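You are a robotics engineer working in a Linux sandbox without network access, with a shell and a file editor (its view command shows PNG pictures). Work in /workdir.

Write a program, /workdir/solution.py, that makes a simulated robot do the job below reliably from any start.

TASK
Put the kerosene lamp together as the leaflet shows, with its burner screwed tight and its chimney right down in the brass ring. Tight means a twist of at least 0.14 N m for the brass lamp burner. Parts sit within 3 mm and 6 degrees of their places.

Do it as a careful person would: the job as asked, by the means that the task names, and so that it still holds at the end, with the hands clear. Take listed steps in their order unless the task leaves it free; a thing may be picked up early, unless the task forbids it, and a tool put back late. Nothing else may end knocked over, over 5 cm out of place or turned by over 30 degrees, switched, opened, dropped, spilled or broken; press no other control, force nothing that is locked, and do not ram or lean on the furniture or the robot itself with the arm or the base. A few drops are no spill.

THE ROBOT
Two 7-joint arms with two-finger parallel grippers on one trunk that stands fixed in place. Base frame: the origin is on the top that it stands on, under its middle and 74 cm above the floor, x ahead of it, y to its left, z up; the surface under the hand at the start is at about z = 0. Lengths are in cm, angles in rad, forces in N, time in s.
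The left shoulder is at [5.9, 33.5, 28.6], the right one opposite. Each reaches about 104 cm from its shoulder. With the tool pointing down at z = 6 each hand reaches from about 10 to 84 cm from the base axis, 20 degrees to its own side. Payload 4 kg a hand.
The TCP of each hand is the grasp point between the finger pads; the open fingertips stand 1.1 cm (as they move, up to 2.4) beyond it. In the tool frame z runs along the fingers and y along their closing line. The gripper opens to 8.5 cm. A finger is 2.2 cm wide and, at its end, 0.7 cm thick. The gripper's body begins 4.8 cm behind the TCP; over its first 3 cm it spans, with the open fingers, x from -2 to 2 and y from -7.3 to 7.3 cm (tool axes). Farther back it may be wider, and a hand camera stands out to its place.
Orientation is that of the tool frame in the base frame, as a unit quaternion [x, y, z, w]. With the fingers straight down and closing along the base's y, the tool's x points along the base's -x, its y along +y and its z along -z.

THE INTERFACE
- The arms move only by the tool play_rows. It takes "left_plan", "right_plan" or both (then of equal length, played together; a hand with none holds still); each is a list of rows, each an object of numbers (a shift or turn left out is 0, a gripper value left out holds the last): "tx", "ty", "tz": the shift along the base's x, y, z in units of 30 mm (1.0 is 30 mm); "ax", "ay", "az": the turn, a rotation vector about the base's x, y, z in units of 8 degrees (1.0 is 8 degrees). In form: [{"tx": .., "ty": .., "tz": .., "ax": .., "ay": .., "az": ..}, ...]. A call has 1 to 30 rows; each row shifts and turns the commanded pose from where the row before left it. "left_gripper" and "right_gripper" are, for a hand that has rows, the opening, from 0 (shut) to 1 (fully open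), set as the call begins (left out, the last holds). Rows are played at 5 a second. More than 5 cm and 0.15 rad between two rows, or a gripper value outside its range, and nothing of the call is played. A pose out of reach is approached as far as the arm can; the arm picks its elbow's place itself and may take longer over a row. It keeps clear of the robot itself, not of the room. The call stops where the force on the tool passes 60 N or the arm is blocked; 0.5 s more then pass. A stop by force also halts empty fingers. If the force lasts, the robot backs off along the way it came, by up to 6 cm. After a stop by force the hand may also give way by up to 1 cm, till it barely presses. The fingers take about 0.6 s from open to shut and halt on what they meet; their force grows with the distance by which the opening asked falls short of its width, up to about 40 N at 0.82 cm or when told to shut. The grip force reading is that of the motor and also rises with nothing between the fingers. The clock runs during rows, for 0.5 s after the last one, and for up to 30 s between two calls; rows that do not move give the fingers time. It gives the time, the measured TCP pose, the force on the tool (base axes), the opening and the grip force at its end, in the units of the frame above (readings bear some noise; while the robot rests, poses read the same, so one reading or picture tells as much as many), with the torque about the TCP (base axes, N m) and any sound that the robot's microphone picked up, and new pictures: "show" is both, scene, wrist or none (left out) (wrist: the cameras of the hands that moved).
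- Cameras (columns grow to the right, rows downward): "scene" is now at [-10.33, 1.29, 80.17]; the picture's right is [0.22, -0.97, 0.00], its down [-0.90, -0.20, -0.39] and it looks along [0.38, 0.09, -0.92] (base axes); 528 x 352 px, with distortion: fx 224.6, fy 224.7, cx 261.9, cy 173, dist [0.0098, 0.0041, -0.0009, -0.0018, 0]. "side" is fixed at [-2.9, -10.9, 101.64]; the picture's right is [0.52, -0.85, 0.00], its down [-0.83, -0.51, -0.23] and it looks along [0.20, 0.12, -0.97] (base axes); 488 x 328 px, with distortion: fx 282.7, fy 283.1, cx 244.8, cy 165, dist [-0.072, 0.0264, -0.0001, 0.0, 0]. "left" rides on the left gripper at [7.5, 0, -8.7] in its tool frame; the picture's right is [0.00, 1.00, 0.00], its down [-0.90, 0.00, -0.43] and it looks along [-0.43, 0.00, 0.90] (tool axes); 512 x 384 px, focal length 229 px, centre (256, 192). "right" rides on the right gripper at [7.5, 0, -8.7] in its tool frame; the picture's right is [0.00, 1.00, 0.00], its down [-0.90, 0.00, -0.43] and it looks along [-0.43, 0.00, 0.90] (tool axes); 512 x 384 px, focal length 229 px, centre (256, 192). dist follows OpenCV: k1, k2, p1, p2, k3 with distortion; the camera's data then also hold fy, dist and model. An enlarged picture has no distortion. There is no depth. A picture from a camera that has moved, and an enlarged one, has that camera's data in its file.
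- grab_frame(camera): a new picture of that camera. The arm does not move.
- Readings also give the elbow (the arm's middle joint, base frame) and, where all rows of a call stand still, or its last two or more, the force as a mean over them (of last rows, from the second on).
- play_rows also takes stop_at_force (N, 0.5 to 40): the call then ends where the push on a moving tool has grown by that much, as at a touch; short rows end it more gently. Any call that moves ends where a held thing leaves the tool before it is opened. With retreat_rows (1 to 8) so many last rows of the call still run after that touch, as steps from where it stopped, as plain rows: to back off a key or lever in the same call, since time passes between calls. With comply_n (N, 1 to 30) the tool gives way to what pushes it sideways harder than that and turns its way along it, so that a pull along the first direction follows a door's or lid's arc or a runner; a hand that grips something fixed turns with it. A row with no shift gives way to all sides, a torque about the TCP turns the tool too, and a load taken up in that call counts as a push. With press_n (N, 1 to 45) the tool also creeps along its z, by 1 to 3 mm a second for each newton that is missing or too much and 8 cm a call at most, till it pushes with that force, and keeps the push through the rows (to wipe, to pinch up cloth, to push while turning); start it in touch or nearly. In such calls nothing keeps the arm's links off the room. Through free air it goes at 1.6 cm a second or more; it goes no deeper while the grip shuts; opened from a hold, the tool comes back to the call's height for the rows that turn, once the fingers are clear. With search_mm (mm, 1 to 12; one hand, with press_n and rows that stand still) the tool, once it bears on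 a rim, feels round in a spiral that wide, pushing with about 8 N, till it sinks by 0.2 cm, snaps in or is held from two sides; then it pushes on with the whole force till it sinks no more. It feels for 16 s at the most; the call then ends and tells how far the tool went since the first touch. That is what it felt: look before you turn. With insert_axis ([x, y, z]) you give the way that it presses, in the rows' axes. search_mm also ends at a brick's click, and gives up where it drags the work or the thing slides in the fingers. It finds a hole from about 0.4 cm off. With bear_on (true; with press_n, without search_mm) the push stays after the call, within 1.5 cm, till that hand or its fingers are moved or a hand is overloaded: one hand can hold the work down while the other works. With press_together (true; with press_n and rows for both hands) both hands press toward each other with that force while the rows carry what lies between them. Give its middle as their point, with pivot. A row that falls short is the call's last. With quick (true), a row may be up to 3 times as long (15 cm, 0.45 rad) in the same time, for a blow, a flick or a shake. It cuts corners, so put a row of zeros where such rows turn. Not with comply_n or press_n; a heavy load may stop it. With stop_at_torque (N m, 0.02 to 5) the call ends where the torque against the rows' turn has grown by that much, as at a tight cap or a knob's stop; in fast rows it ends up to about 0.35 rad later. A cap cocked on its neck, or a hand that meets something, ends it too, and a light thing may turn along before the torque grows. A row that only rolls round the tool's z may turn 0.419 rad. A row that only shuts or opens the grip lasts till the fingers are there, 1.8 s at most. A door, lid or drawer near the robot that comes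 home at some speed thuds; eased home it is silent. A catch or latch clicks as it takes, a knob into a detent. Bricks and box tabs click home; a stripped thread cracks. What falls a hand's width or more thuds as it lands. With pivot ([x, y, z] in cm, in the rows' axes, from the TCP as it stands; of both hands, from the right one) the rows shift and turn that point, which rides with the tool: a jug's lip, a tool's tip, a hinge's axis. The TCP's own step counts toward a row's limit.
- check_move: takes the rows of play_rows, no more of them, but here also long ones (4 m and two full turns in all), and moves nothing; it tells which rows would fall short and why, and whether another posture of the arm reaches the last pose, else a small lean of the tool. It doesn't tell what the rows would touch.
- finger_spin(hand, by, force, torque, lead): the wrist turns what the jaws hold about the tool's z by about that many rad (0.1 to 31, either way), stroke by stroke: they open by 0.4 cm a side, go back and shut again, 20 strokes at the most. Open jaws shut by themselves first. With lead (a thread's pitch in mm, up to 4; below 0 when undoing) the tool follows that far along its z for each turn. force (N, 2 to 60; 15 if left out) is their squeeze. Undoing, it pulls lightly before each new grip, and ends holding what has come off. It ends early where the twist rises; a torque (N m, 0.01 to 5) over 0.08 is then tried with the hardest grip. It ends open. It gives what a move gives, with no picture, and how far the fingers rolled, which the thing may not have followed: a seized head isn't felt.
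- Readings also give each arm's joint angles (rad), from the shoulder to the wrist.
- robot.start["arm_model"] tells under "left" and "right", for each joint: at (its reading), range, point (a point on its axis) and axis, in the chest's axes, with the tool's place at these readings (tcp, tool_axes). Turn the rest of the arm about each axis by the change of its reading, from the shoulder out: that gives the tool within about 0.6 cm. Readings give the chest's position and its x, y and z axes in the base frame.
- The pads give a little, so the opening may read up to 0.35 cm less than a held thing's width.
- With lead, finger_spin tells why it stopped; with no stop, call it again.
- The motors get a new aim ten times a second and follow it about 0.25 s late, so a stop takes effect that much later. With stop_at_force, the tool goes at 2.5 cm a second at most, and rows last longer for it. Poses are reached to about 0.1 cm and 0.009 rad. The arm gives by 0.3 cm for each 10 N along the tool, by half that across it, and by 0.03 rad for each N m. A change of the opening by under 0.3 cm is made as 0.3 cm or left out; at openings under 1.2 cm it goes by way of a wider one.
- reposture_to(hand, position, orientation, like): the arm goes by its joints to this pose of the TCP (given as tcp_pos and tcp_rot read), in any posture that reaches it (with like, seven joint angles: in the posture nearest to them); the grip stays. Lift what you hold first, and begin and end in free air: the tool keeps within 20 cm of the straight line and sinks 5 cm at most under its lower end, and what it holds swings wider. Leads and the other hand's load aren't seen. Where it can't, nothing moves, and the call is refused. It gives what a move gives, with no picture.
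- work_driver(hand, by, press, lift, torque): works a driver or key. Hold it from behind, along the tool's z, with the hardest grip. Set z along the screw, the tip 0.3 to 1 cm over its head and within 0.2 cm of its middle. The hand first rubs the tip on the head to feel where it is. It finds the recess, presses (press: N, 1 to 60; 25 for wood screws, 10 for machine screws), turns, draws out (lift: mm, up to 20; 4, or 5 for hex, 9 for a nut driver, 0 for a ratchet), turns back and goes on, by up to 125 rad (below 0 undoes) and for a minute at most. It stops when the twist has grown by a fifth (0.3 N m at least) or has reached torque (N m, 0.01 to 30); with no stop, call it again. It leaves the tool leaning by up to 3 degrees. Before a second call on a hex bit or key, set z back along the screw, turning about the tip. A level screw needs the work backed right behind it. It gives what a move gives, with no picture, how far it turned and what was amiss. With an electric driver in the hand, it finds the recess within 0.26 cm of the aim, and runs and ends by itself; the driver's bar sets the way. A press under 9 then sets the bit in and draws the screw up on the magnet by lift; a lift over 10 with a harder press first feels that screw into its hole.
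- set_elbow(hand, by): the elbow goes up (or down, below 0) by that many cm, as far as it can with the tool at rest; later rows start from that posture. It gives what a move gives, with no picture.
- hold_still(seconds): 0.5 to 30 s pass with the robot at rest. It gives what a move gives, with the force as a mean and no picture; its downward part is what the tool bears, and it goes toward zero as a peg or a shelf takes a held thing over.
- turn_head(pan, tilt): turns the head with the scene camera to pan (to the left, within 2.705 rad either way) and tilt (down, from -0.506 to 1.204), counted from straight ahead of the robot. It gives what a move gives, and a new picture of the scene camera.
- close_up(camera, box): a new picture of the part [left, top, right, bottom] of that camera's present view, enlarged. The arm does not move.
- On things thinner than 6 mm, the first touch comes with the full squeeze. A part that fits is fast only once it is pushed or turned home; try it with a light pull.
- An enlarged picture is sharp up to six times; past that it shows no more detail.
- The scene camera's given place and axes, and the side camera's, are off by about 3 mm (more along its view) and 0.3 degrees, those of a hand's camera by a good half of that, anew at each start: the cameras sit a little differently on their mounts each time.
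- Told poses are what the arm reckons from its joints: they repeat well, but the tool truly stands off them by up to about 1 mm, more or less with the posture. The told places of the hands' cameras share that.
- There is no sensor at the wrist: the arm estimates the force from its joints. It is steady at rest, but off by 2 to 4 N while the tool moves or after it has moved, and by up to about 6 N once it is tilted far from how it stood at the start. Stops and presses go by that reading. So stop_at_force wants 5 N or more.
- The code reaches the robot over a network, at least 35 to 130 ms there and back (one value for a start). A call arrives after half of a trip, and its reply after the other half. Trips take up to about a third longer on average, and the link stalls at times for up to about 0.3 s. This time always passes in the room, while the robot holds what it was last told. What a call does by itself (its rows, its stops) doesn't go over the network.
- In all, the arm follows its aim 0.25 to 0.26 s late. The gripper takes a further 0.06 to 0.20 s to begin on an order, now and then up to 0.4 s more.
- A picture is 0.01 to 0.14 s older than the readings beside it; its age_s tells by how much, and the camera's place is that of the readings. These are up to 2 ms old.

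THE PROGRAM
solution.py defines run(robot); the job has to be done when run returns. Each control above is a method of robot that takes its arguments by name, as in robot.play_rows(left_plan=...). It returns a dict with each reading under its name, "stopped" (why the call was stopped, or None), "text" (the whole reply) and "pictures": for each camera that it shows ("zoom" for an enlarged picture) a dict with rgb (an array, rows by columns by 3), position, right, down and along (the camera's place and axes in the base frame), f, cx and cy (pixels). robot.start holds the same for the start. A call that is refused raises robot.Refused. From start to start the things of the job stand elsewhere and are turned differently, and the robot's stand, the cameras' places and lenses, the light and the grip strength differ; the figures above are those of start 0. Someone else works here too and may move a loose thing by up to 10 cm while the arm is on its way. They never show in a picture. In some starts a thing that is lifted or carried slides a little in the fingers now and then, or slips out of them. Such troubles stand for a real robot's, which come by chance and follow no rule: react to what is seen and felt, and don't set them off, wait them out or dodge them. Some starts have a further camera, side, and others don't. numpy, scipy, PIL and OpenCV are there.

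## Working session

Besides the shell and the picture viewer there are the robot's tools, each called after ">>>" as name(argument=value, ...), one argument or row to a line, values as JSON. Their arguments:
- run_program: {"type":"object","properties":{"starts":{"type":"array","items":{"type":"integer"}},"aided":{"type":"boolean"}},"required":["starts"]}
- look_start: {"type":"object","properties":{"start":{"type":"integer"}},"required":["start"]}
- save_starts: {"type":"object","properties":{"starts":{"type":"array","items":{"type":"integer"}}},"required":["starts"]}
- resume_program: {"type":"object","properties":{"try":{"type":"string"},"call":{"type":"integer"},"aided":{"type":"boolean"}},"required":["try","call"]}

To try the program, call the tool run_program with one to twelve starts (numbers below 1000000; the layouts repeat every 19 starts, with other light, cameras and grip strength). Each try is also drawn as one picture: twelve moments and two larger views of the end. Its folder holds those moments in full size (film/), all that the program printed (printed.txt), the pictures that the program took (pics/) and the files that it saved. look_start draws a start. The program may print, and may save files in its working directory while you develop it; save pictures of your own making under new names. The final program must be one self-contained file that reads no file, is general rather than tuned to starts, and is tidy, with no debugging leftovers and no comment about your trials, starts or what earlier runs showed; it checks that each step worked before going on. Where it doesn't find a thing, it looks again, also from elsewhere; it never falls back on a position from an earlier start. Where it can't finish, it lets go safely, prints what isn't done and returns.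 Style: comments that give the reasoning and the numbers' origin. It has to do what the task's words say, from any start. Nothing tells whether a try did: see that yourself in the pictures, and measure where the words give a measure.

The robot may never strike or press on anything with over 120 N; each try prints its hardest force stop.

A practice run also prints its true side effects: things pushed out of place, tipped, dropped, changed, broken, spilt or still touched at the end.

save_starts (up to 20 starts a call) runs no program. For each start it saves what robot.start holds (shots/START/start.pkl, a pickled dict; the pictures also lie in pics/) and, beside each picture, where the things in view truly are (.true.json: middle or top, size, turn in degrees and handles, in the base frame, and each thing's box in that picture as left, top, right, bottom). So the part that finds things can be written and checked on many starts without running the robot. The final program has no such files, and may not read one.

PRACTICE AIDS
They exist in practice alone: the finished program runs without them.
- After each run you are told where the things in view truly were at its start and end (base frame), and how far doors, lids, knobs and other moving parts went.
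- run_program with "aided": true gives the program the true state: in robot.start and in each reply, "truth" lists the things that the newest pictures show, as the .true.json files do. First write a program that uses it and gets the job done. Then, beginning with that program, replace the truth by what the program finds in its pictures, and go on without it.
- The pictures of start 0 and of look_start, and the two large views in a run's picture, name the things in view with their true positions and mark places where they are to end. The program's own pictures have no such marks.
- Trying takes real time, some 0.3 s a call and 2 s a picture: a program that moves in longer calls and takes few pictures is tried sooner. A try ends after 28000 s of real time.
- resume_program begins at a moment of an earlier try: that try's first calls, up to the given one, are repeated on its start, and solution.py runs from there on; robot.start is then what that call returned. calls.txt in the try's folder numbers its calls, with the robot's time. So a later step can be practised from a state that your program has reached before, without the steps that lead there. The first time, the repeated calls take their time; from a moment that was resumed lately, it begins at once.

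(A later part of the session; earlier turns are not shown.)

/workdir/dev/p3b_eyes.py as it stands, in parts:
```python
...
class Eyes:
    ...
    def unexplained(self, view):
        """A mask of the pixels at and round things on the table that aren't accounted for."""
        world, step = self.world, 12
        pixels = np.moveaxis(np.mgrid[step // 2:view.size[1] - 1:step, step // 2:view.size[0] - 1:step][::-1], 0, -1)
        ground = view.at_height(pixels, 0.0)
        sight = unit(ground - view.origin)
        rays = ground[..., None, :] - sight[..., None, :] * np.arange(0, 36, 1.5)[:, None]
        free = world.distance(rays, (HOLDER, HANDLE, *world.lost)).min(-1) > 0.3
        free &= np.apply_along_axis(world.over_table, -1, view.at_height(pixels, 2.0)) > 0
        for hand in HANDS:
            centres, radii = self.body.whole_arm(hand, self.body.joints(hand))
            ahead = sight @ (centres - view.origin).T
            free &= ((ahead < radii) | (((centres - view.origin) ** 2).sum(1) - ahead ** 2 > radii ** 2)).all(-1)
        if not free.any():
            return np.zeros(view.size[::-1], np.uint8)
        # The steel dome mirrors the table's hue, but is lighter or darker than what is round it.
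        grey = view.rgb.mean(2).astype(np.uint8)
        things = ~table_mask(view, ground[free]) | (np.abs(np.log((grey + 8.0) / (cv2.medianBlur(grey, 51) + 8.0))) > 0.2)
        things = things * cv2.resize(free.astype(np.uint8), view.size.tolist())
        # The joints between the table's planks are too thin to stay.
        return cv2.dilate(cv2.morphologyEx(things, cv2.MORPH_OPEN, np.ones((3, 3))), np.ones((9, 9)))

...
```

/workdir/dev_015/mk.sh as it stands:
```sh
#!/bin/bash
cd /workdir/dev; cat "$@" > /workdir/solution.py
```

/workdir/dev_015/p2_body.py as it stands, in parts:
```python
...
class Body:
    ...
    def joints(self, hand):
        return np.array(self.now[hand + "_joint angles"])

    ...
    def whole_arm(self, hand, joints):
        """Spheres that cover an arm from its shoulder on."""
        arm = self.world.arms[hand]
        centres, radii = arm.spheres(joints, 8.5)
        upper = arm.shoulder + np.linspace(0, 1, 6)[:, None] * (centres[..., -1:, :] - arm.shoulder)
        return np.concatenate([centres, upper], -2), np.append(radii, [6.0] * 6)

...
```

```bash
cd /workdir && cat dev/p4_job.py
```

```text
# ---------------------------------------------------------------- choosing grips

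LEANS = (0.0, 0.09, -0.09, 0.18, -0.18, 0.3, -0.3, 0.45, -0.45, 0.55, -0.55, 0.68, -0.7, -0.85, -1.0, -1.15)


@dataclass
class Load:
    """A part in a hand; its foot and axis are in the tool frame."""
    hand: str
    part: Part
    foot: np.ndarray
    axis: np.ndarray
    for_lamp: bool = False   # otherwise it has to be set down and gripped anew first

    @staticmethod
    def gripped(hand, part, pose, tcp, axes, for_lamp=False):
        return Load(hand, part, (pose.foot - tcp) @ axes, pose.axis @ axes, for_lamp)

    def pose(self, tcp, axes):
        return Pose(tcp + axes @ self.foot, axes @ self.axis)

    def slant(self):
        return slant(np.eye(3), self.axis)

    def lean_down(self):
        """The lean to put it on the table with: as near to upright as may be, but a wick lying."""
        lying = np.sign(self.slant()) * np.pi / 2 if self.part is WICK else 0.0
        return np.clip(self.slant() - lying, *self.part.leans)


def hover(tcp, axes, height):
    """The TCP on the way in to this one, with the fingertips at the given height."""
    # Straight from above, unless the tool leans so far that the palm would hide the part.
    way = UP + np.cross(axes[..., 1], UP) * np.tan(np.maximum(-slant(axes) - 0.45, 0))[..., None]
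    return tcp + way * (height + tip_drop(axes, 4.0) - tcp[..., 2])[..., None]


class Planner:
    """Chooses hands and poses that leave room for the fingers, the camera and the arm."""

    def __init__(self, world, mounts):
        self.world, self.mounts = world, mounts

    def sight_line(self, load):
        """A direction from the hand's camera, in the tool frame, in which the lamp shows clear of the load."""
        sights = unit(np.array([(x, y, 1) for y in (0, 0.3, 0.45) for x in (-0.2, -0.15, -0.1, -0.05, 0)]))
        r, z, _ = load.part.profile.T
        middles = load.foot + np.outer(z, load.axis) - self.mounts[load.hand].origin
        angles = (np.linalg.norm(np.cross(sights[:, None], middles), axis=-1) - r) / np.linalg.norm(middles, axis=-1)
        return sights[np.minimum(angles.min(1), 0.14).argmax()]  # the ring spans about 0.12 rad a side

    def over_lamp(self, load, axes):
        """TCPs for an upright load: to look at the lamp from, over the lamp, and on its seat."""
        lamp, part = self.world.pose[BASE].foot, load.part
        seat = lamp + UP * part.seat - axes @ load.foot
        above = seat + UP * (CARRY - part.seat)
        camera, sight = above + axes @ self.mounts[load.hand].origin, axes @ self.sight_line(load)
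        seen = camera + sight * (part.seat + 1 - camera[..., 2:]) / sight[..., 2:]
        return above + (lamp - seen) * [1, 1, 0], above, seat

    def placing(self, load, yaw):
        """The cost and the tool axes of the best way to set a load on the lamp; yaw is the present one."""
        axes = tool_axes(yaw + YAWS, load.slant())
        cost = sum(self.world.rate(load.hand, tcp, axes, load.part.opening, (load.part, BASE))
                   for tcp in self.over_lamp(load, axes)) / 2 + 0.05 * np.abs(YAWS)
        return cost.min(), axes[cost.argmin()]

    def grips(self, part, hand, axes, tried):
        """TCPs and costs of grips with these tool axes; tried are those that have failed."""
        world, arm = self.world, self.world.arms[hand]
        pose, (support, floor) = world.pose[part], world.support(part)
        tcp = grip_pose(part, pose, axes, floor)
        cost = sum(world.rate(hand, place, axes, part.opening, (part, support))
                   for place in (tcp, hover(tcp, axes, max(CARRY, pose.top(part) + 4)), tcp + UP * CARRY))
        cost += 0.05 * np.abs(arm.posture(tcp, axes)[0][:, 6]) + 4 * np.abs(slant(axes))
        for old in (old for old_hand, old in tried if old_hand == hand):
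            cost += 0.3 + 1.5 * (Rotation.from_matrix(axes @ old.T).magnitude() < 0.6)
        return tcp, cost + np.linalg.norm((pose.foot - arm.shoulder)[:2]) / 100

    def picking(self, part, tried):
        """The tool axes that suit a loose part best, and the load that it will then be."""
        pose, choices = self.world.pose[part], []
        # The closing line has to cross a lying part at right angles.
        way = np.arctan2(pose.axis[1], pose.axis[0])
        headings = [YAWS] if abs(pose.axis[2]) > 0.97 else [np.array([way]), np.array([way + np.pi])]
        for hand, lean, yaws in ((hand, lean, yaws) for hand in HANDS for lean in LEANS for yaws in headings):
            axes = tool_axes(yaws, lean)
            tcp, cost = self.grips(part, hand, axes, tried)
            cost, tcp, axes = cost.min(), tcp[cost.argmin()], axes[cost.argmin()]
            load = Load.gripped(hand, part, pose, tcp, axes)
            if np.isfinite(cost) and abs(load.slant()) <= part.max_slant:
                choices.append((cost + self.placing(load, heading(axes))[0], axes, replace(load, for_lamp=True)))
            # Otherwise it goes by way of the table; twice, if it lies upside down.
            choices.append((cost + 7 + 0.5 * abs(load.slant()) + 12 * abs(load.slant() - load.lean_down()), axes, load))
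        cost, axes, load = min(choices, key=lambda choice: choice[0])
        if not np.isfinite(cost):
            raise Trouble(f"no hand can get at the {part.name}")
        return axes, load

    def putting_down(self, load, yaw):
        """The TCP and tool axes that set a load on a free spot, where the next grip is a better one."""
        world, part, choices = self.world, load.part, []
        axes = tool_axes(yaw + YAWS, load.lean_down())
        hung, tilt = load.pose(np.zeros(3), axes), abs(load.slant() - load.lean_down())
        lowest = min(load.pose(np.zeros(3), axes[0]).bottom(part), -tip_drop(axes[0], part.width))
        # If it is left lying, the next grip has to come from beyond its top.
        next_axes = tool_axes(yaw + YAWS) if tilt < 0.5 else tool_axes(np.arctan2(*hung.axis.T[1::-1]), -1.0)
        shoulder = world.arms[load.hand].shoulder * [1, 1, 0]
        for radius, bearing in ((r, b) for r in range(29, 78, 6) for b in np.arange(-1.5, 1.51, 0.15)):
            spot = shoulder + radius * turn(UP, bearing)[:, 0]
            if world.over_table(spot) > 12:  # it may roll
                tcp = spot - hung.at(part.height / 2) * [1, 1, 0] - UP * lowest
                cost = sum(world.rate(load.hand, tcp + UP * up, axes, part.opening)
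                           + np.minimum(world.rate(load.hand, tcp + UP * up, next_axes, part.opening), 3)
                           for up in (0.5, CARRY))
                size = max(part.radius, np.sin(tilt) * part.height / 2)
                cost += max(8 + size - world.distance(spot + UP), 0) ** 2 + 0.05 * np.abs(YAWS)
                cost += np.linalg.norm(spot - {**world.lost, **world.pose}[BASE].foot) / 30
                choices.append((cost.min(), tcp[cost.argmin()], axes[cost.argmin()]))
        cost, tcp, axes = min(choices, key=lambda choice: choice[0], default=(np.inf, None, None))
        if not np.isfinite(cost):
            raise Trouble(f"there is no room to put the {part.name} down")
        return tcp, axes

    def strokes(self):
        """The hand, first heading and angle of the longest free stroke round the lamp's axis."""
        yaws, choices = np.arange(-np.pi, np.pi + 3.2, 0.1), []
        axes = tool_axes(yaws)
        tcp = grip_pose(BURNER, Pose(self.world.pose[BASE].at(BURNER_HOME), UP), axes, BURNER.floor)
        for hand in HANDS:
            cost = self.world.rate(hand, tcp, axes, BURNER.opening, (BASE,))
            cost += 0.1 * self.world.arms[hand].posture(tcp, axes)[0][:, 6] ** 2
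            for count in (32, 24, 12):
                worst = np.lib.stride_tricks.sliding_window_view(cost, count).max(1)
                choices.append((worst.min() - 0.05 * count, hand, yaws[worst.argmin() + count - 1], 0.1 * (count - 1)))
        cost, hand, yaw, angle = min(choices)
        if not np.isfinite(cost):
            raise Trouble("no hand has room to turn the burner")
        return hand, yaw, angle


# ---------------------------------------------------------------- the job

PRESS = 15.0                 # holds the lamp by its friction on the table, up to about 0.3 N m
TWIST = 0.2                  # the 0.14 N m asked for, and a margin for the reading
THREAD = 0.2 / (2 * np.pi)   # cm that the burner sinks for each rad
FREE_THREAD = 18.2           # the thread has three turns; this much of it runs freely
ATTEMPTS = 12                # at one part; righting one that is upside down takes three


class Job:
    def __init__(self, robot):
        self.world = World({hand: Arm(robot.start, hand) for hand in HANDS})
        self.body = Body(robot, self.world)
        self.eyes = Eyes(self.body, self.world)
        self.planner = Planner(self.world, self.eyes.mounts)
        self.load = None
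        self.tried = []          # (hand, axes) of the grips tried on the present part
        self.busy = None         # the hand that worked last
        self.tight = False

    def survey(self, needed):
        """Find whatever isn't placed, from further viewpoints until all is found."""
        world, held = self.world, self.load and self.load.part
        missing = [part for part in SOUGHT if part not in (*world.pose, *world.fitted, held)]
        # What someone has moved is still in sight of the hand; what has fallen may be anywhere.
        if self.busy and not self.eyes.touched & set(missing):
            missing = self.eyes.find(missing, [self.busy])
        for outward in (0.0, 0.8, -0.6, 1.4):
            for hand in sorted(HANDS, key=lambda hand: hand != self.busy):
                if missing and not (self.load and self.load.hand == hand):
                    self.body.park(hand, outward * world.arms[hand].side)
                    missing = self.eyes.find(missing, ["scene", hand])
        for part in set(missing) & set(needed):
            self.eyes.touched |= {part} - {BASE}  # it may have been knocked over
            raise Trouble(f"the {part.name} is nowhere to be seen")

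    def holding(self):
        # The pads give by up to 0.35 cm, and a part may have slid to where it is narrower.
        return -0.8 < self.body.gap(self.load.hand) - self.load.part.width < 0.45

    def check_grip(self):
        if not self.holding():
            raise Trouble(f"the jaws stand at {self.body.gap(self.load.hand):.1f} cm, not at the part's width")

    def pick(self, part):
        body, world = self.body, self.world
        axes, planned = self.planner.picking(part, self.tried)
        hand = self.busy = planned.hand
        self.tried.append((hand, axes))
        floor, top = world.support(part)[1], world.pose[part].top(part)

        def grip():
            """The TCP for the part as it was last seen, with the closing line across it."""
            nonlocal axes
            pose = world.pose[part]
            if abs(pose.axis[2]) <= 0.97:
                axes = turn(UP, np.arctan((pose.axis @ axes[:, 1]) / (pose.axis @ np.cross(axes[:, 1], UP)))) @ axes
            return grip_pose(part, pose, axes, floor)

        # Look on arriving and again from close by: the part may have been moved meanwhile.
        body.travel(hand, hover(grip(), axes, max(CARRY, top + 4)), axes, opening=part.opening)
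        self.eyes.confirm(hand, part)
        body.move(hand, hover(grip(), axes, top + 1.3), axes=axes)
        self.eyes.confirm(hand, part)
        tcp = grip()
        if np.linalg.norm(hover(tcp, axes, top + 1.3) - body.pose(hand)[0]) > 0.3:
            body.move(hand, hover(tcp, axes, top + 1.3), axes=axes)
        self.eyes.touched.add(part)
        if body.feel(hand, tcp - body.pose(hand)[0], 0.5):
            raise Trouble(f"the fingers met something beside the {part.name}")
        body.jaws(hand, 0)
        pose = world.pose.pop(part)
        self.load = Load.gripped(hand, part, pose, *body.pose(hand), planned.for_lamp)
        self.load.foot[1] = 0.0  # the pads have centred it
        self.check_grip()
        body.move(hand, tcp + UP * (CARRY - (pose.foot[2] if pose.axis[2] > 0.9 else 0)))
        self.check_grip()

    def measure_load(self):
        """See how the part sits in the fingers by now."""
        self.check_grip()
        load, (tcp, axes) = self.load, self.body.pose(self.load.hand)
        seen = self.eyes.held(load.hand, load.part, load.pose(tcp, axes))
        if seen.score > SURE:
            self.load = Load.gripped(load.hand, load.part, seen, tcp, axes, load.for_lamp)
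        return seen.score > SURE

    def release(self):
        load, self.load = self.load, None
        self.body.jaws(load.hand, load.part.opening)
        tcp, axes = self.body.pose(load.hand)
        pose = load.pose(tcp, axes)
        self.body.rise(load.hand, max(CARRY, pose.top(load.part) + 2.5) + tip_drop(axes, load.part.opening))
        return pose

    def set_aside(self):
        """Put the load on the table, upright if the grip allows, to be gripped anew."""
        body, hand, part = self.body, self.load.hand, self.load.part
        self.measure_load()
        tcp, axes = self.planner.putting_down(self.load, heading(body.pose(hand)[1]))
        body.travel(hand, tcp + UP * CARRY, axes, part)
        self.measure_load()
        low = min(self.load.pose(tcp, axes).bottom(part), tcp[2] - tip_drop(axes, part.width))
        body.move(hand, tcp + UP * (1.2 - low))
        body.feel(hand, -2.2 * UP, 0.2)
        pose = self.release()
        if pose.tilt() < 0.2:
            self.world.pose[part] = Pose(pose.foot * [1, 1, 0], UP)
        else:  # it topples into one of its ways of lying
            self.world.lost[part] = pose
        self.tried = []

    def set_on_lamp(self):
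        body, world, hand, part = self.body, self.world, self.load.hand, self.load.part
        cost, axes = self.planner.placing(self.load, heading(body.pose(hand)[1]))
        if not np.isfinite(cost) or abs(self.load.slant()) > part.max_slant + 0.15:
            self.load.for_lamp = False
            raise Trouble(f"this grip won't get the {part.name} onto the lamp")
        body.travel(hand, self.planner.over_lamp(self.load, axes)[0], axes, part)
        # One camera measures both load and lamp from one pose, so the error of its mount cancels.
        if not self.measure_load():
            self.load.for_lamp = False
            raise Trouble(f"the {part.name} can't be made out between the fingers")
        axes = body.pose(hand)[1]
        if (axes @ self.load.axis)[2] < np.cos(0.15):
            raise Trouble(f"the {part.name} has swung in the fingers")
        self.eyes.confirm(hand, BASE)
        axes = righting(axes @ self.load.axis) @ axes
        _, above, seat = self.planner.over_lamp(self.load, axes)
        # Go on until the seat is felt, unless the fingers would meet the lamp first.
        drop = max(part.floor + 0.15 + tip_drop(axes, part.width) - seat[2], -0.8)
        if drop > part.catch:
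            self.load.for_lamp = False
            raise Trouble(f"the {part.name} has slid too deep into the fingers")
        body.move(hand, above, seat + UP * (world.lamp_top() + 0.8 - part.seat), axes=axes)
        self.check_grip()
        touched = body.feel(hand, seat + UP * drop - body.pose(hand)[0], 0.2)
        high = body.pose(hand)[0][2] - seat[2]
        if touched and high > min(part.catch, max(drop, 0.6) + 0.3):
            raise Trouble(f"the {part.name} stops {high:.1f} cm over its seat")
        if not touched and not self.eyes.lamp_under(hand, part, part.seat + max(high, 0)):
            raise Trouble(f"the lamp isn't under the {part.name}")
        self.release()
        if not self.eyes.seated(hand, part):
            raise Trouble(f"the {part.name} doesn't sit on its seat")
        world.fitted[part] = part.seat

    def stroke(self, hand, angle, pace, press):
        """Grip the knurl, press, turn clockwise and let go; returns the angle and the twist held."""
        body, count = self.body, int(np.ceil(angle / pace))
        before = heading(body.pose(hand)[1])
        body.jaws(hand, 0)
        if abs(body.gap(hand) - BURNER.width) > 0.4:
            raise Trouble("the jaws don't find the burner's knurl")
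        body.play(hand, [STILL] * 2 + [(np.zeros(3), -UP * angle / count)] * count, press_n=press)
        # The torque reading drifts by as much as is asked for, so take its fall on letting go.
        held = body.now[hand + "_torque"][2]
        body.jaws(hand, BURNER.opening)
        return (before - heading(body.pose(hand)[1]) + 0.5) % (2 * np.pi) - 0.5, held - body.now[hand + "_torque"][2]

    def sight_burner(self, hand):
        """The burner's foot, seen between the open fingers."""
        world = self.world
        guess = Pose(world.pose[BASE].at(world.fitted[BURNER]), UP)
        seen = fit(self.eyes.zoom(hand, guess.at(2.4), 3.8), self.eyes.shape(BURNER), guess, 1.2, 0.3, 0.01)
        if seen.score < SURE:
            raise Trouble("the burner isn't between the fingers")
        foot = seen.at(2.4) - UP * 2.4
        world.pose[BASE].foot = foot * [1, 1, 0]
        return foot

    def screw(self):
        """Screw the burner down. The hand presses as it turns, or the lamp would turn along."""
        body, world = self.body, self.world
        hand, yaw, reach = self.planner.strokes()
        self.busy, axes = hand, tool_axes(yaw - reach)

        def knurl():
            return grip_pose(BURNER, Pose(world.pose[BASE].at(world.fitted[BURNER]), UP), axes, BURNER.floor)

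        body.travel(hand, hover(knurl(), axes, CARRY), axes, opening=BURNER.opening)
        if self.eyes.on_lamp(hand, Shape(BASE))[0].score > 0.7:  # the neck is bare
            world.lost[BURNER] = Pose(world.pose[BASE].at(world.fitted.pop(BURNER)), UP)
            raise Trouble("the burner has come off the lamp")
        self.eyes.confirm(hand, BASE)
        body.move(hand, knurl() + UP * 3.6, axes=axes)
        if body.feel(hand, knurl() - body.pose(hand)[0], 0.5):
            raise Trouble("the fingers met something beside the burner")
        # The hand has to turn about the lamp's own axis. Two looks from opposite sides show how
        # far the camera is off, since that error turns with the tool.
        first, first_axes = self.sight_burner(hand), body.pose(hand)[1]
        body.roll(hand, reach)
        start, axes = self.sight_burner(hand), body.pose(hand)[1]
        self.eyes.error[hand][:2] += np.linalg.solve((axes - first_axes)[:2, :2], (start - first)[:2])
        turned = begun = (BURNER.seat - world.fitted[BURNER]) / THREAD
        twists, press = [], PRESS
        for count in range(30):
            free = FREE_THREAD - turned
            # Long strokes while the thread runs freely; then short ones, which can't spin the lamp far.
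            angle, pace = (min(free, reach), 0.2) if free > 0.5 else (0.25 if twists and twists[-1] >= TWIST else 0.45, 0.06)
            body.roll(hand, max(angle - reach + (yaw - heading(body.pose(hand)[1]) + 0.5) % (2 * np.pi) - 0.5, 0))
            # A thread that is slow to take shows in the height, which is seen to 0.1 cm or 3 rad.
            turned = min(turned, begun + (start - self.sight_burner(hand))[2] / THREAD + 3.2)
            world.fitted[BURNER] = max(BURNER.seat - turned * THREAD, BURNER_HOME)
            if count >= 6 and turned < 5:
                world.pose[BURNER] = Pose(world.pose[BASE].at(world.fitted.pop(BURNER)), UP)
                raise Trouble("the thread doesn't take")
            body.move(hand, knurl(), axes=tool_axes(heading(body.pose(hand)[1])))
            angle, twist = self.stroke(hand, angle, pace, press)
            turned += angle
            twists += [twist] if free <= 0.5 else []
            if len(twists) >= 2 and min(twists[-2:]) >= TWIST:
                world.fitted[BURNER], self.tight = BURNER_HOME, True
                self.sight_burner(hand)
                return body.rise(hand, CARRY + 2.4)
            if len(twists) >= 2 and min(twists[-2:]) > 0.1 and twist < TWIST:
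                press = min(press + 3, 30)  # the lamp slips on the table too soon
        raise Trouble("the burner turns and turns without getting tight")

    def withdraw(self):
        """After a trouble: take stock of the grip, and get both hands clear."""
        if self.load and not self.holding():
            load, self.load = self.load, None
            self.body.jaws(load.hand, load.part.opening)
            # The first place to look for it is right below, on the lamp or on the table.
            below = load.pose(*self.body.pose(load.hand)).foot * [1, 1, 0]
            on_lamp = BASE in self.world.pose and np.linalg.norm(below - self.world.pose[BASE].foot) < 2
            self.world.lost[load.part] = Pose(below + UP * load.part.seat * on_lamp, UP)
        elif self.busy and not self.load and self.body.gap(self.busy) < 3.3:
            self.body.jaws(self.busy, BURNER.opening)
        if self.busy:
            hanging = self.load.part.tips if self.load else 0
            self.body.rise(self.busy, max(CARRY + hanging + 2.5, 26))

    def to_do(self):
        return [part for part in ORDER if part not in self.world.fitted or (part is BURNER and not self.tight)]

    def prepare(self):
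        """Lift the hands, which may start over the leaflet and in the head's way, and see the room."""
        for hand, arm in self.world.arms.items():
            tcp, axes = self.body.pose(hand)
            # An arm that is nearly stretched has to draw in as it rises.
            places = np.append(tcp[:2], 42) + np.outer(np.arange(0, 20, 2), unit((arm.shoulder - tcp) * [1, 1, 0]))
            self.body.move(hand, places[np.minimum(arm.posture(places, axes)[1], 0.05).argmax()])
        self.eyes.room()
        for hand in sorted(HANDS, key=lambda hand: abs(self.body.pose(hand)[0][1])):
            self.body.park(hand)
        self.eyes.room()

    def advance(self, part):
        """Take a part a step further: to a better grip, or to its place."""
        self.survey((BASE, part))
        if part not in self.world.fitted:
            if self.load is None:
                self.pick(part)
            if not self.load.for_lamp:
                return self.set_aside()
            self.set_on_lamp()
        if not self.tight:
            self.screw()

    def persist(self, step, finished, what):
        """Repeat a step until it is finished, getting clear after each trouble."""
        for _ in range(ATTEMPTS):
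            try:
                step()
            except Trouble as trouble:
                print(f"{what}: {trouble}")
                with suppress(Trouble):
                    self.withdraw()
            if finished():
                return
        raise Trouble(f"giving up on the {what}")

    def do(self):
        self.persist(self.prepare, lambda: self.world.leaflet is not None, "room")
        for part in ORDER:
            self.tried = []
            self.persist(lambda: self.advance(part), lambda: part not in self.to_do(), part.name)
            for hand in HANDS:
                if abs(self.body.joints(hand)[2]) > 1.0:
                    with suppress(Trouble):
                        self.body.park(hand)

    def leave(self):
        """Put down whatever is still held, and take the hands away."""
        if self.load:
            with suppress(Trouble):
                self.set_aside()
        if self.load:  # no free spot was reached, so it goes down where it is
            with suppress(Trouble):
                self.body.feel(self.load.hand, -UP * self.body.pose(self.load.hand)[0][2])
                self.release()
        if self.busy:
            with suppress(Trouble):
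                self.body.park(self.busy)


def run(robot):
    job = Job(robot)
    try:
        job.do()
    except Trouble as trouble:
        print(trouble)
    job.leave()
    left = ", ".join(part.name for part in job.to_do())
    print(f"Not done: {left}" if left else "The lamp is put together, and its burner is tight.")
```

```bash
cd /workdir && cat dev/hooks.py && cat tmp/offplan.py && cat tmp/e2.py && ls runs | tail -20 && ls tmp
```

```text
# ======== development hooks (not part of the final program)
import pickle,time,traceback
np.set_printoptions(precision=2,suppress=True,linewidth=250)
NAMES={BASE:'green lamp base',BURNER:'brass lamp burner',WICK:'lamp wick',RING:'brass chimney ring',DOME:'steel flame dome',CHIMNEY:'glass lamp chimney'}
class DEV: T={};log=[];calls=[];job=None;clock=0;cpu=time.process_time();tag=[];twists=[]
def trace(*a):
    with open('trace.txt','a') as f: print('%3d %5.1f p%-3d'%(len(DEV.calls),DEV.clock,len(DEV.log)-1),' '*len(DEV.tag),*a,file=f)
def tmid(part):
    t=DEV.T.get(NAMES[part])
    if t is None: return None
    c=np.array(t['centre'],float)
    if part is BASE: c[:2]+=1.7*np.array([np.cos(np.radians(t['yaw'])),np.sin(np.radians(t['yaw']))])
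    return c
def show(part,p):
    c=tmid(part);s='%s %.2f foot %s tilt %.1f'%(part.name,p.score,p.foot,np.degrees(np.arccos(np.clip(p.axis[2],-1,1))))
    return s if c is None else s+' ERR %s ttilt %s'%(p.at(part.height/2)-c,DEV.T[NAMES[part]]['tilt'])
_call=Body.call
def call(self,c,**a):
    cpu=time.process_time()-DEV.cpu;t=time.time();r=_call(self,c,**a);DEV.cpu=time.process_time()
    for x in r.get('truth',[]): DEV.T[x['name']]=x
    DEV.clock=r.get('clock',DEV.clock)
    DEV.calls.append((c,{k:(len(v) if 'plan' in k else v) for k,v in a.items()},dict({k:v for k,v in r.items() if k!='pictures'},wall=(t,time.time()),cpu=cpu)))
    if r.get('stopped'): trace('stopped:',r['stopped'][:90])
    if 'sound' in r: trace('sound',r['sound'])
    if c=='close_up':
        w=self.world
        DEV.log.append(dict(cam=a['camera'],box=a['box'],pic=r['pictures']['zoom'],truth=dict(DEV.T),tag=list(DEV.tag),call=len(DEV.calls),now={k:v for k,v in self.now.items() if k not in('pictures','truth','arm_model','text')},
            fitted={p.name:z for p,z in w.fitted.items()},pose={p.name:(q.foot.copy(),q.axis.copy()) for p,q in w.pose.items()},lost={p.name:(q.foot.copy(),q.axis.copy()) for p,q in w.lost.items()},holder=w.holder,leaflet=w.leaflet,table=w.table))
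    return r
Body.call=call
def wrapm(cls,name,after=None,before=None):
    f=getattr(cls,name)
    def g(self,*a,**k):
        if before: trace(name,before(self,*a,**k))
        DEV.tag.append((name,[x.name if isinstance(x,Part) else (x.foot.copy(),x.axis.copy()) if isinstance(x,Pose) else x for x in a if isinstance(x,(Part,Pose,str,float))]))
        try: r=f(self,*a,**k)
        except Trouble as e:
            if not getattr(e,'told',0): trace('TROUBLE in',name,e);e.told=1
            raise
        finally: DEV.tag.pop()
        if after: trace(name,'->',after(self,r,*a,**k))
        return r
    setattr(cls,name,g)
def tr(*parts): return [(p.name,DEV.T[NAMES[p]]['centre'],DEV.T[NAMES[p]]['tilt'],DEV.T[NAMES[p]]['yaw']) for p in parts if NAMES[p] in DEV.T]
wrapm(Eyes,'examine',lambda s,r,n,p,g:n+' '+show(p,r)+' guess %.2f'%g.score)
wrapm(Eyes,'held',lambda s,r,h,p,g:show(p,r)+' off %s gap %s'%(r.foot-g.foot,s.body.gap(h)))
wrapm(Eyes,'on_lamp',lambda s,r,h,p:show(BASE,r[0]))
wrapm(Eyes,'lamp_under',lambda s,r,*a:r)
wrapm(Eyes,'seated',lambda s,r,h,p:(r,None if tmid(p) is None else tmid(p)-tmid(BASE)+UP*(4.1-p.seat-p.height/2),tr(p)))
wrapm(Eyes,'find',lambda s,r,*a:[p.name for p in r],lambda s,p,c:([x.name for x in p],c)) if 0 else None
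wrapm(Eyes,'tiles',lambda s,r,n:(n,len(r)))
wrapm(Eyes,'room',lambda s,r:(s.world.leaflet,DEV.T.get('leaflet',{}).get('centre'),DEV.T.get('leaflet',{}).get('yaw')))
wrapm(Eyes,'confirm')
wrapm(Planner,'picking',lambda s,r,p,t:(p.name,r[1].hand,'yaw %.2f lean %.2f'%(heading(r[0]),slant(r[0])),r[1].for_lamp))
wrapm(Job,'pick',lambda s,r,p:('gap',s.body.gap(s.busy)))
wrapm(Job,'set_on_lamp');wrapm(Job,'set_aside',None,lambda s:'');wrapm(Job,'screw',None,lambda s:'');wrapm(Job,'withdraw',None,lambda s:'');wrapm(Job,'survey')
wrapm(Job,'release',None,lambda s:('tcp',s.body.pose(s.load.hand)[0],'foot',s.load.pose(*s.body.pose(s.load.hand)).foot,'F',s.body.now[s.load.hand+'_force']))
wrapm(Job,'sight_burner',lambda s,r,*a:(r,None if tmid(BURNER) is None else r+UP*2.05-tmid(BURNER),tr(BASE,BURNER)))
def _st(s,r,h,angle,pace,press):
    if pace<.1: DEV.twists.append(round(r[1],2))
    return 'asked %.2f turned %.2f twist %.2f press %s z %.2f'%(angle,r[0],r[1],press,s.body.pose(h)[0][2])
wrapm(Job,'stroke',_st)
wrapm(Body,'park',None,lambda s,*a:a)
_run=run
def run(robot):
    for x in robot.start.get('truth',[]): DEV.T[x['name']]=x
    try: _run(robot)
    except Exception: trace(traceback.format_exc());raise
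    finally:
        pickle.dump((DEV.log,DEV.calls),open('log.pkl','wb'));print('twists',DEV.twists,'t',DEV.clock,'cpu %.0f'%sum(c[2]['cpu'] for c in DEV.calls))
import sys,pickle,json,glob,time;sys.path.insert(0,'/workdir')
import solution as S
from solution import *
np.set_printoptions(precision=2,suppress=True,linewidth=200)
N={BASE:'green lamp base',BURNER:'brass lamp burner',WICK:'lamp wick',RING:'brass chimney ring',DOME:'steel flame dome',CHIMNEY:'glass lamp chimney'}
def truth(i):
    T={}
    for f in glob.glob(f'/workdir/shots/{i}/pics/*.true.json'):
        for t in json.load(open(f))['things']: T[t['name']]=t
    return T
def world(i):
    s=pickle.load(open(f'/workdir/shots/{i}/start.pkl','rb'));T=truth(i)
    w=World({h:Arm(s,h) for h in HANDS})
    for p,n in N.items():
        t=T[n];c=np.array(t['centre'],float);c[2]=p.rest
        if p is BASE:c[:2]+=1.7*np.array([np.cos(np.radians(t['yaw'])),np.sin(np.radians(t['yaw']))])
        w.pose[p]=Pose(c,UP)
    b,k=w.pose[BURNER].foot,w.pose[WICK].foot
    w.holder=np.append((b+k)[:2]/2,np.arctan2(*(k-b)[1::-1]))
    t=T['leaflet'];a=np.radians(t['yaw']+90);w.leaflet=np.array([t['centre'][0]-9.65*np.cos(a),t['centre'][1]-9.65*np.sin(a),a])
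    w.table=table_outline(View(s['pictures']['scene']))
    mounts={}
    for hand in HANDS:
        camera=Camera.of(s['pictures'][hand]);tcp,axes=np.array(s[hand+'_tcp_pos']),Rotation.from_quat(s[hand+'_tcp_rot']).as_matrix()
        mounts[hand]=replace(camera, origin=(camera.origin - tcp) @ axes, axes=camera.axes @ axes)
    return w,Planner(w,mounts)
if __name__=='__main__':
  for p in ORDER:
    L=list(lies(p));u={}
    for q in L:u.setdefault((round(q.foot[2],2),round(q.axis[2],2)),[]).append(q)
    print(p.name,{k:len(v) for k,v in u.items()})
  for i in range(19):
    w,P=world(i);o=[];t0=time.time()
    for p in ORDER:
        try: ax,l=P.picking(p,[]);o.append('%s:%s%+.2f%s'%(p.name,l.hand[0],slant(ax),'' if l.for_lamp else ' RELAY'))
        except Trouble as e:o.append(p.name+':NONE')
        w.pose.pop(p);w.fitted[p]=p.seat
        if p is BURNER: o.append('screw:%s %.1f'%P.strokes()[::2])
    print(i,*o,'%.1fs'%(time.time()-t0))
import sys,os;os.environ['SRC']='p1_model p2_body p3a_fit p3b_eyes'
sys.path.insert(0,'/workdir/tmp')
from data import *
import time
for f in os.environ['SRC'].split(): exec(open(f'/workdir/dev/{f}.py').read())
np.set_printoptions(precision=2,suppress=True,linewidth=200)
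NAMES={BASE:'green lamp base',BURNER:'brass lamp burner',WICK:'lamp wick',RING:'brass chimney ring',DOME:'steel flame dome',CHIMNEY:'glass lamp chimney'}
PN={p.name:p for p in NAMES}
def tmid(m,part):
    t=m['truth'][NAMES[part]];c=np.array(t['centre'],float)
    if part is BASE: c[:2]+=1.7*np.array([np.cos(np.radians(t['yaw'])),np.sin(np.radians(t['yaw']))])
    return c
def logs(r): return pickle.load(open(glob.glob(f'/workdir/runs/{r.replace("_","_start")}/log.pkl')[0],'rb'))[0]
def eyes(r,m,poses=True):
    s=pickle.load(open(f'/workdir/shots/{int(r.split("_")[1])%19}/start.pkl','rb'))
    w=World({h:Arm(s,h) for h in HANDS});w.table=m['table'];w.leaflet=m['leaflet'];w.holder=m.get('holder')
    if poses: w.pose={PN[k]:Pose(*v) for k,v in m['pose'].items()};w.fitted={PN[k]:z for k,z in m['fitted'].items()};w.lost={PN[k]:Pose(*v) for k,v in m.get('lost',{}).items()}
    b=Body.__new__(Body);b.world=w;b.now=m['now'];e=Eyes.__new__(Eyes);e.body=b;e.world=w;e.touched=set();return e
def masked(e,v):
    k=e.unexplained(v);im=v.picture['rgb'][:,:,::-1].copy();im[k==0]//=3;return im
if __name__=='__main__':
    for r in range(19,31):
        r=f'015_{r}';L=logs(r);T=[m for m in L[:9] if m['tag'][-1][0]=='tiles'];e=eyes(r,T[0],False);V=[View(m['pic']) for m in T];o=[];t0=time.time()
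        if r=='015_30':mont([masked(e,v) for v in V],3,'/workdir/tmp/a.png')
        for p in SOUGHT:
            c=e.candidates(V,p);t=tmid(T[-1],p);o.append(p.name+' '+','.join('%.2f%s'%(q.score,'*' if np.linalg.norm(q.at(p.height/2)-t)<1.5 else '') for q in c))
            e.record(p,Pose(t-UP*p.height/2,UP))
        print(r,' | '.join(o),'%.1fs'%(time.time()-t0))
    L=logs('015_25');ims=[]
    for a,b in ((107,113),):
        e=eyes('015_25',L[a]);e.touched={CHIMNEY};V=[View(m['pic']) for m in L[a:b]];t0=time.time();c=e.candidates(V,CHIMNEY);t=tmid(L[b],CHIMNEY)
        print(a,t,[('%.2f'%q.score,(q.at(7)-t).round(0)) for q in c],'%.1fs'%(time.time()-t0));ims+=[masked(e,v) for v in V]
    mont(ims,6,'/workdir/tmp/b.png',.6)
014_start16
014_start18
014_start2
014_start4
014_start6
014_start7
014_start8
014_start9
015_start19
015_start20
015_start21
015_start22
015_start23
015_start24
015_start25
015_start26
015_start27
015_start28
015_start29
015_start30
a.png
b.png
calib.py
calls.py
data.py
e1.py
e2.py
mont.py
offplan.py
ov.py
rel.py
t_room.py
t_search.py
top.py
v1.py
vis.py
w1.py
```

```bash
cd /workdir && python - <<'E'
import re
f='dev/p3b_eyes.py';s=open(f).read()
s=s.replace("""            centres, radii = self.body.whole_arm(hand, self.body.joints(hand))
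            ahead = sight @ (centres - view.origin).T
""","""            centres, radii = self.body.whole_arm(hand, self.body.joints(hand))
            radii = np.minimum(radii, 3.0)  # only the arm's core is sure to be in the way
            ahead = sight @ (centres - view.origin).T
""")
open(f,'w').write(s)
E
python tmp/e2.py; dev/mk.sh p1_model.py p2_body.py p3a_fit.py p3b_eyes.py p4_job.py; python tmp/offplan.py
```

```text
015_19 base 0.86*,0.64,0.52,0.52 | ring 0.88*,0.45,0.41,0.39 | chimney 0.66*,0.39 | dome 0.56*,0.50,0.31,0.31 | burner 0.59*,0.32,0.30 | wick 0.55* 2.1s
015_20 base 0.87*,0.57,0.55,0.50 | ring 0.88*,0.44,0.37,0.36 | chimney 0.69*,0.37 | dome 0.62*,0.49,0.35,0.32 | burner 0.58*,0.36 | wick 0.63*,0.34 2.0s
015_21 base 0.82*,0.66,0.56,0.55 | ring 0.89*,0.45,0.41,0.40 | chimney 0.68*,0.35 | dome 0.62*,0.51,0.37 | burner 0.59* | wick 0.48*,0.35 2.3s
015_22 base 0.88*,0.56,0.53,0.53 | ring 0.86*,0.44,0.39,0.38 | chimney 0.66*,0.33 | dome 0.50,0.36,0.33,0.32* | burner 0.59*,0.34 | wick 0.61* 1.9s
015_23 base 0.85*,0.63,0.55,0.50 | ring 0.90*,0.50,0.43,0.41 | chimney 0.71*,0.41,0.35 | dome 0.67*,0.52,0.36,0.32 | burner 0.62*,0.35 | wick 0.59*,0.39 2.1s
015_24 base 0.90*,0.59,0.56,0.54 | ring 0.89*,0.46,0.40,0.34 | chimney 0.73*,0.39 | dome 0.67*,0.51,0.34,0.31 | burner 0.62*,0.31 | wick 0.60*,0.34 2.1s
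015_25 base 0.87*,0.62,0.61,0.56 | ring 0.89*,0.48,0.44,0.43 | chimney 0.72*,0.38 | dome 0.65*,0.49,0.35,0.35 | burner 0.59*,0.34,0.32,0.30 | wick 0.52* 2.3s
015_26 base 0.89*,0.69,0.55,0.52 | ring 0.91*,0.45,0.43,0.40 | chimney 0.71*,0.31 | dome 0.59*,0.46,0.35,0.34 | burner 0.61*,0.31 | wick 0.49* 1.8s
015_27 base 0.85*,0.59,0.57,0.57 | ring 0.88*,0.46,0.40,0.39 | chimney 0.69*,0.40,0.31 | dome 0.60*,0.52,0.35,0.31 | burner 0.55*,0.34 | wick 0.61* 2.0s
015_28 base 0.90*,0.60,0.59,0.53 | ring 0.86*,0.42,0.41,0.31 | chimney 0.61*,0.32 | dome 0.63*,0.54,0.35 | burner 0.63*,0.31,0.30 | wick 0.47* 2.1s
015_29 base 0.88*,0.62,0.55,0.48 | ring 0.87*,0.47,0.41,0.38 | chimney 0.68*,0.38,0.33 | dome 0.60*,0.51,0.33,0.32 | burner 0.58*,0.30 | wick 0.58* 1.7s
015_30 base 0.89*,0.59,0.53,0.47 | ring 0.88*,0.39,0.34,0.34 | chimney 0.62* | dome 0.64*,0.35,0.34,0.33 | burner 0.59* | wick 0.42* 2.1s
107 [ 31.4 -38.2   3.2] [('0.69', array([0., 0., 0.])), ('0.60', array([-1.,  2.,  1.])), ('0.53', array([-2., 70.,  0.])), ('0.49', array([-3.,  4.,  4.]))] 32.2s
burner {(np.float64(1.9), np.float64(-0.05)): 29, (np.float64(2.44), np.float64(-0.43)): 26, (np.float64(4.1), np.float64(-1.0)): 1, (np.float64(0.0), np.float64(1.0)): 1, (np.float64(0.75), np.float64(0.72)): 20}
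wick {(np.float64(0.39), np.float64(0.05)): 53}
ring {(np.float64(1.9), np.float64(-1.0)): 1, (np.float64(0.0), np.float64(1.0)): 1, (np.float64(2.75), np.float64(0.07)): 41}
dome {(np.float64(3.2), np.float64(-1.0)): 1, (np.float64(0.0), np.float64(1.0)): 1, (np.float64(1.6), np.float64(0.0)): 23}
chimney {(np.float64(4.6), np.float64(-0.19)): 96, (np.float64(14.0), np.float64(-1.0)): 1, (np.float64(0.0), np.float64(1.0)): 1, (np.float64(2.45), np.float64(0.19)): 96}
0 burner:r-0.18 screw:right 3.1 wick:r+0.00 ring:l+0.00 dome:r+0.18 chimney:l+0.09 0.7s
1 burner:r+0.09 screw:left 3.1 wick:r+0.00 ring:l+0.00 dome:l+0.00 chimney:r+0.09 0.8s
2 burner:l+0.18 screw:right 3.1 wick:l+0.09 ring:r+0.00 dome:l+0.09 chimney:l+0.00 0.7s
3 burner:r+0.18 screw:left 3.1 wick:r+0.09 ring:r+0.00 dome:l+0.09 chimney:l+0.00 0.7s
4 burner:r-0.09 screw:right 3.1 wick:r+0.00 ring:l+0.00 dome:l+0.00 chimney:r+0.00 0.8s
5 burner:r+0.00 screw:left 3.1 wick:r+0.00 ring:l+0.00 dome:l+0.00 chimney:r+0.00 0.7s
6 burner:l+0.18 screw:right 3.1 wick:r-0.09 ring:r+0.09 dome:r+0.00 chimney:l+0.00 0.8s
7 burner:l+0.00 screw:right 3.1 wick:l+0.00 ring:l+0.00 dome:r+0.00 chimney:r+0.00 0.7s
8 burner:r+0.00 screw:left 3.1 wick:r+0.00 ring:l+0.00 dome:l+0.00 chimney:r+0.00 0.8s
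9 burner:r-0.09 screw:left 3.1 wick:r+0.00 ring:l+0.00 dome:l+0.00 chimney:r+0.09 0.8s
10 burner:r+0.18 screw:left 2.3 wick:r+0.09 ring:l+0.00 dome:l+0.00 chimney:r+0.00 0.8s
11 burner:l+0.00 screw:right 3.1 wick:l+0.00 ring:r-0.09 dome:l+0.00 chimney:r+0.00 0.7s
12 burner:l+0.30 screw:right 3.1 wick:l+0.45 ring:l+0.00 dome:l+0.09 chimney:l+0.00 0.7s
13 burner:r+0.00 screw:right 3.1 wick:r+0.00 ring:l+0.30 dome:l+0.00 chimney:r+0.09 0.8s
14 burner:l+0.18 screw:right 2.3 wick:l+0.18 ring:r+0.00 dome:r+0.00 chimney:l+0.09 0.7s
15 burner:r+0.00 screw:left 3.1 wick:r+0.00 ring:l+0.00 dome:r+0.00 chimney:r+0.00 0.7s
16 burner:l+0.55 screw:right 3.1 wick:r+0.09 ring:l+0.00 dome:l+0.00 chimney:r+0.18 0.8s
17 burner:l+0.00 screw:right 3.1 wick:l-0.09 ring:l-0.09 dome:l+0.00 chimney:r+0.00 0.8s
18 burner:r+0.09 screw:right 3.1 wick:r+0.00 ring:l+0.09 dome:r+0.00 chimney:r+0.00 0.8s
```

```bash
cd /workdir && dev/mk.sh p1_model.py p2_body.py p3a_fit.py p3b_eyes.py p4_job.py hooks.py && python -c "import solution" && rm -rf dev_016 && cp -r dev dev_016
```

```text
(no output)
```

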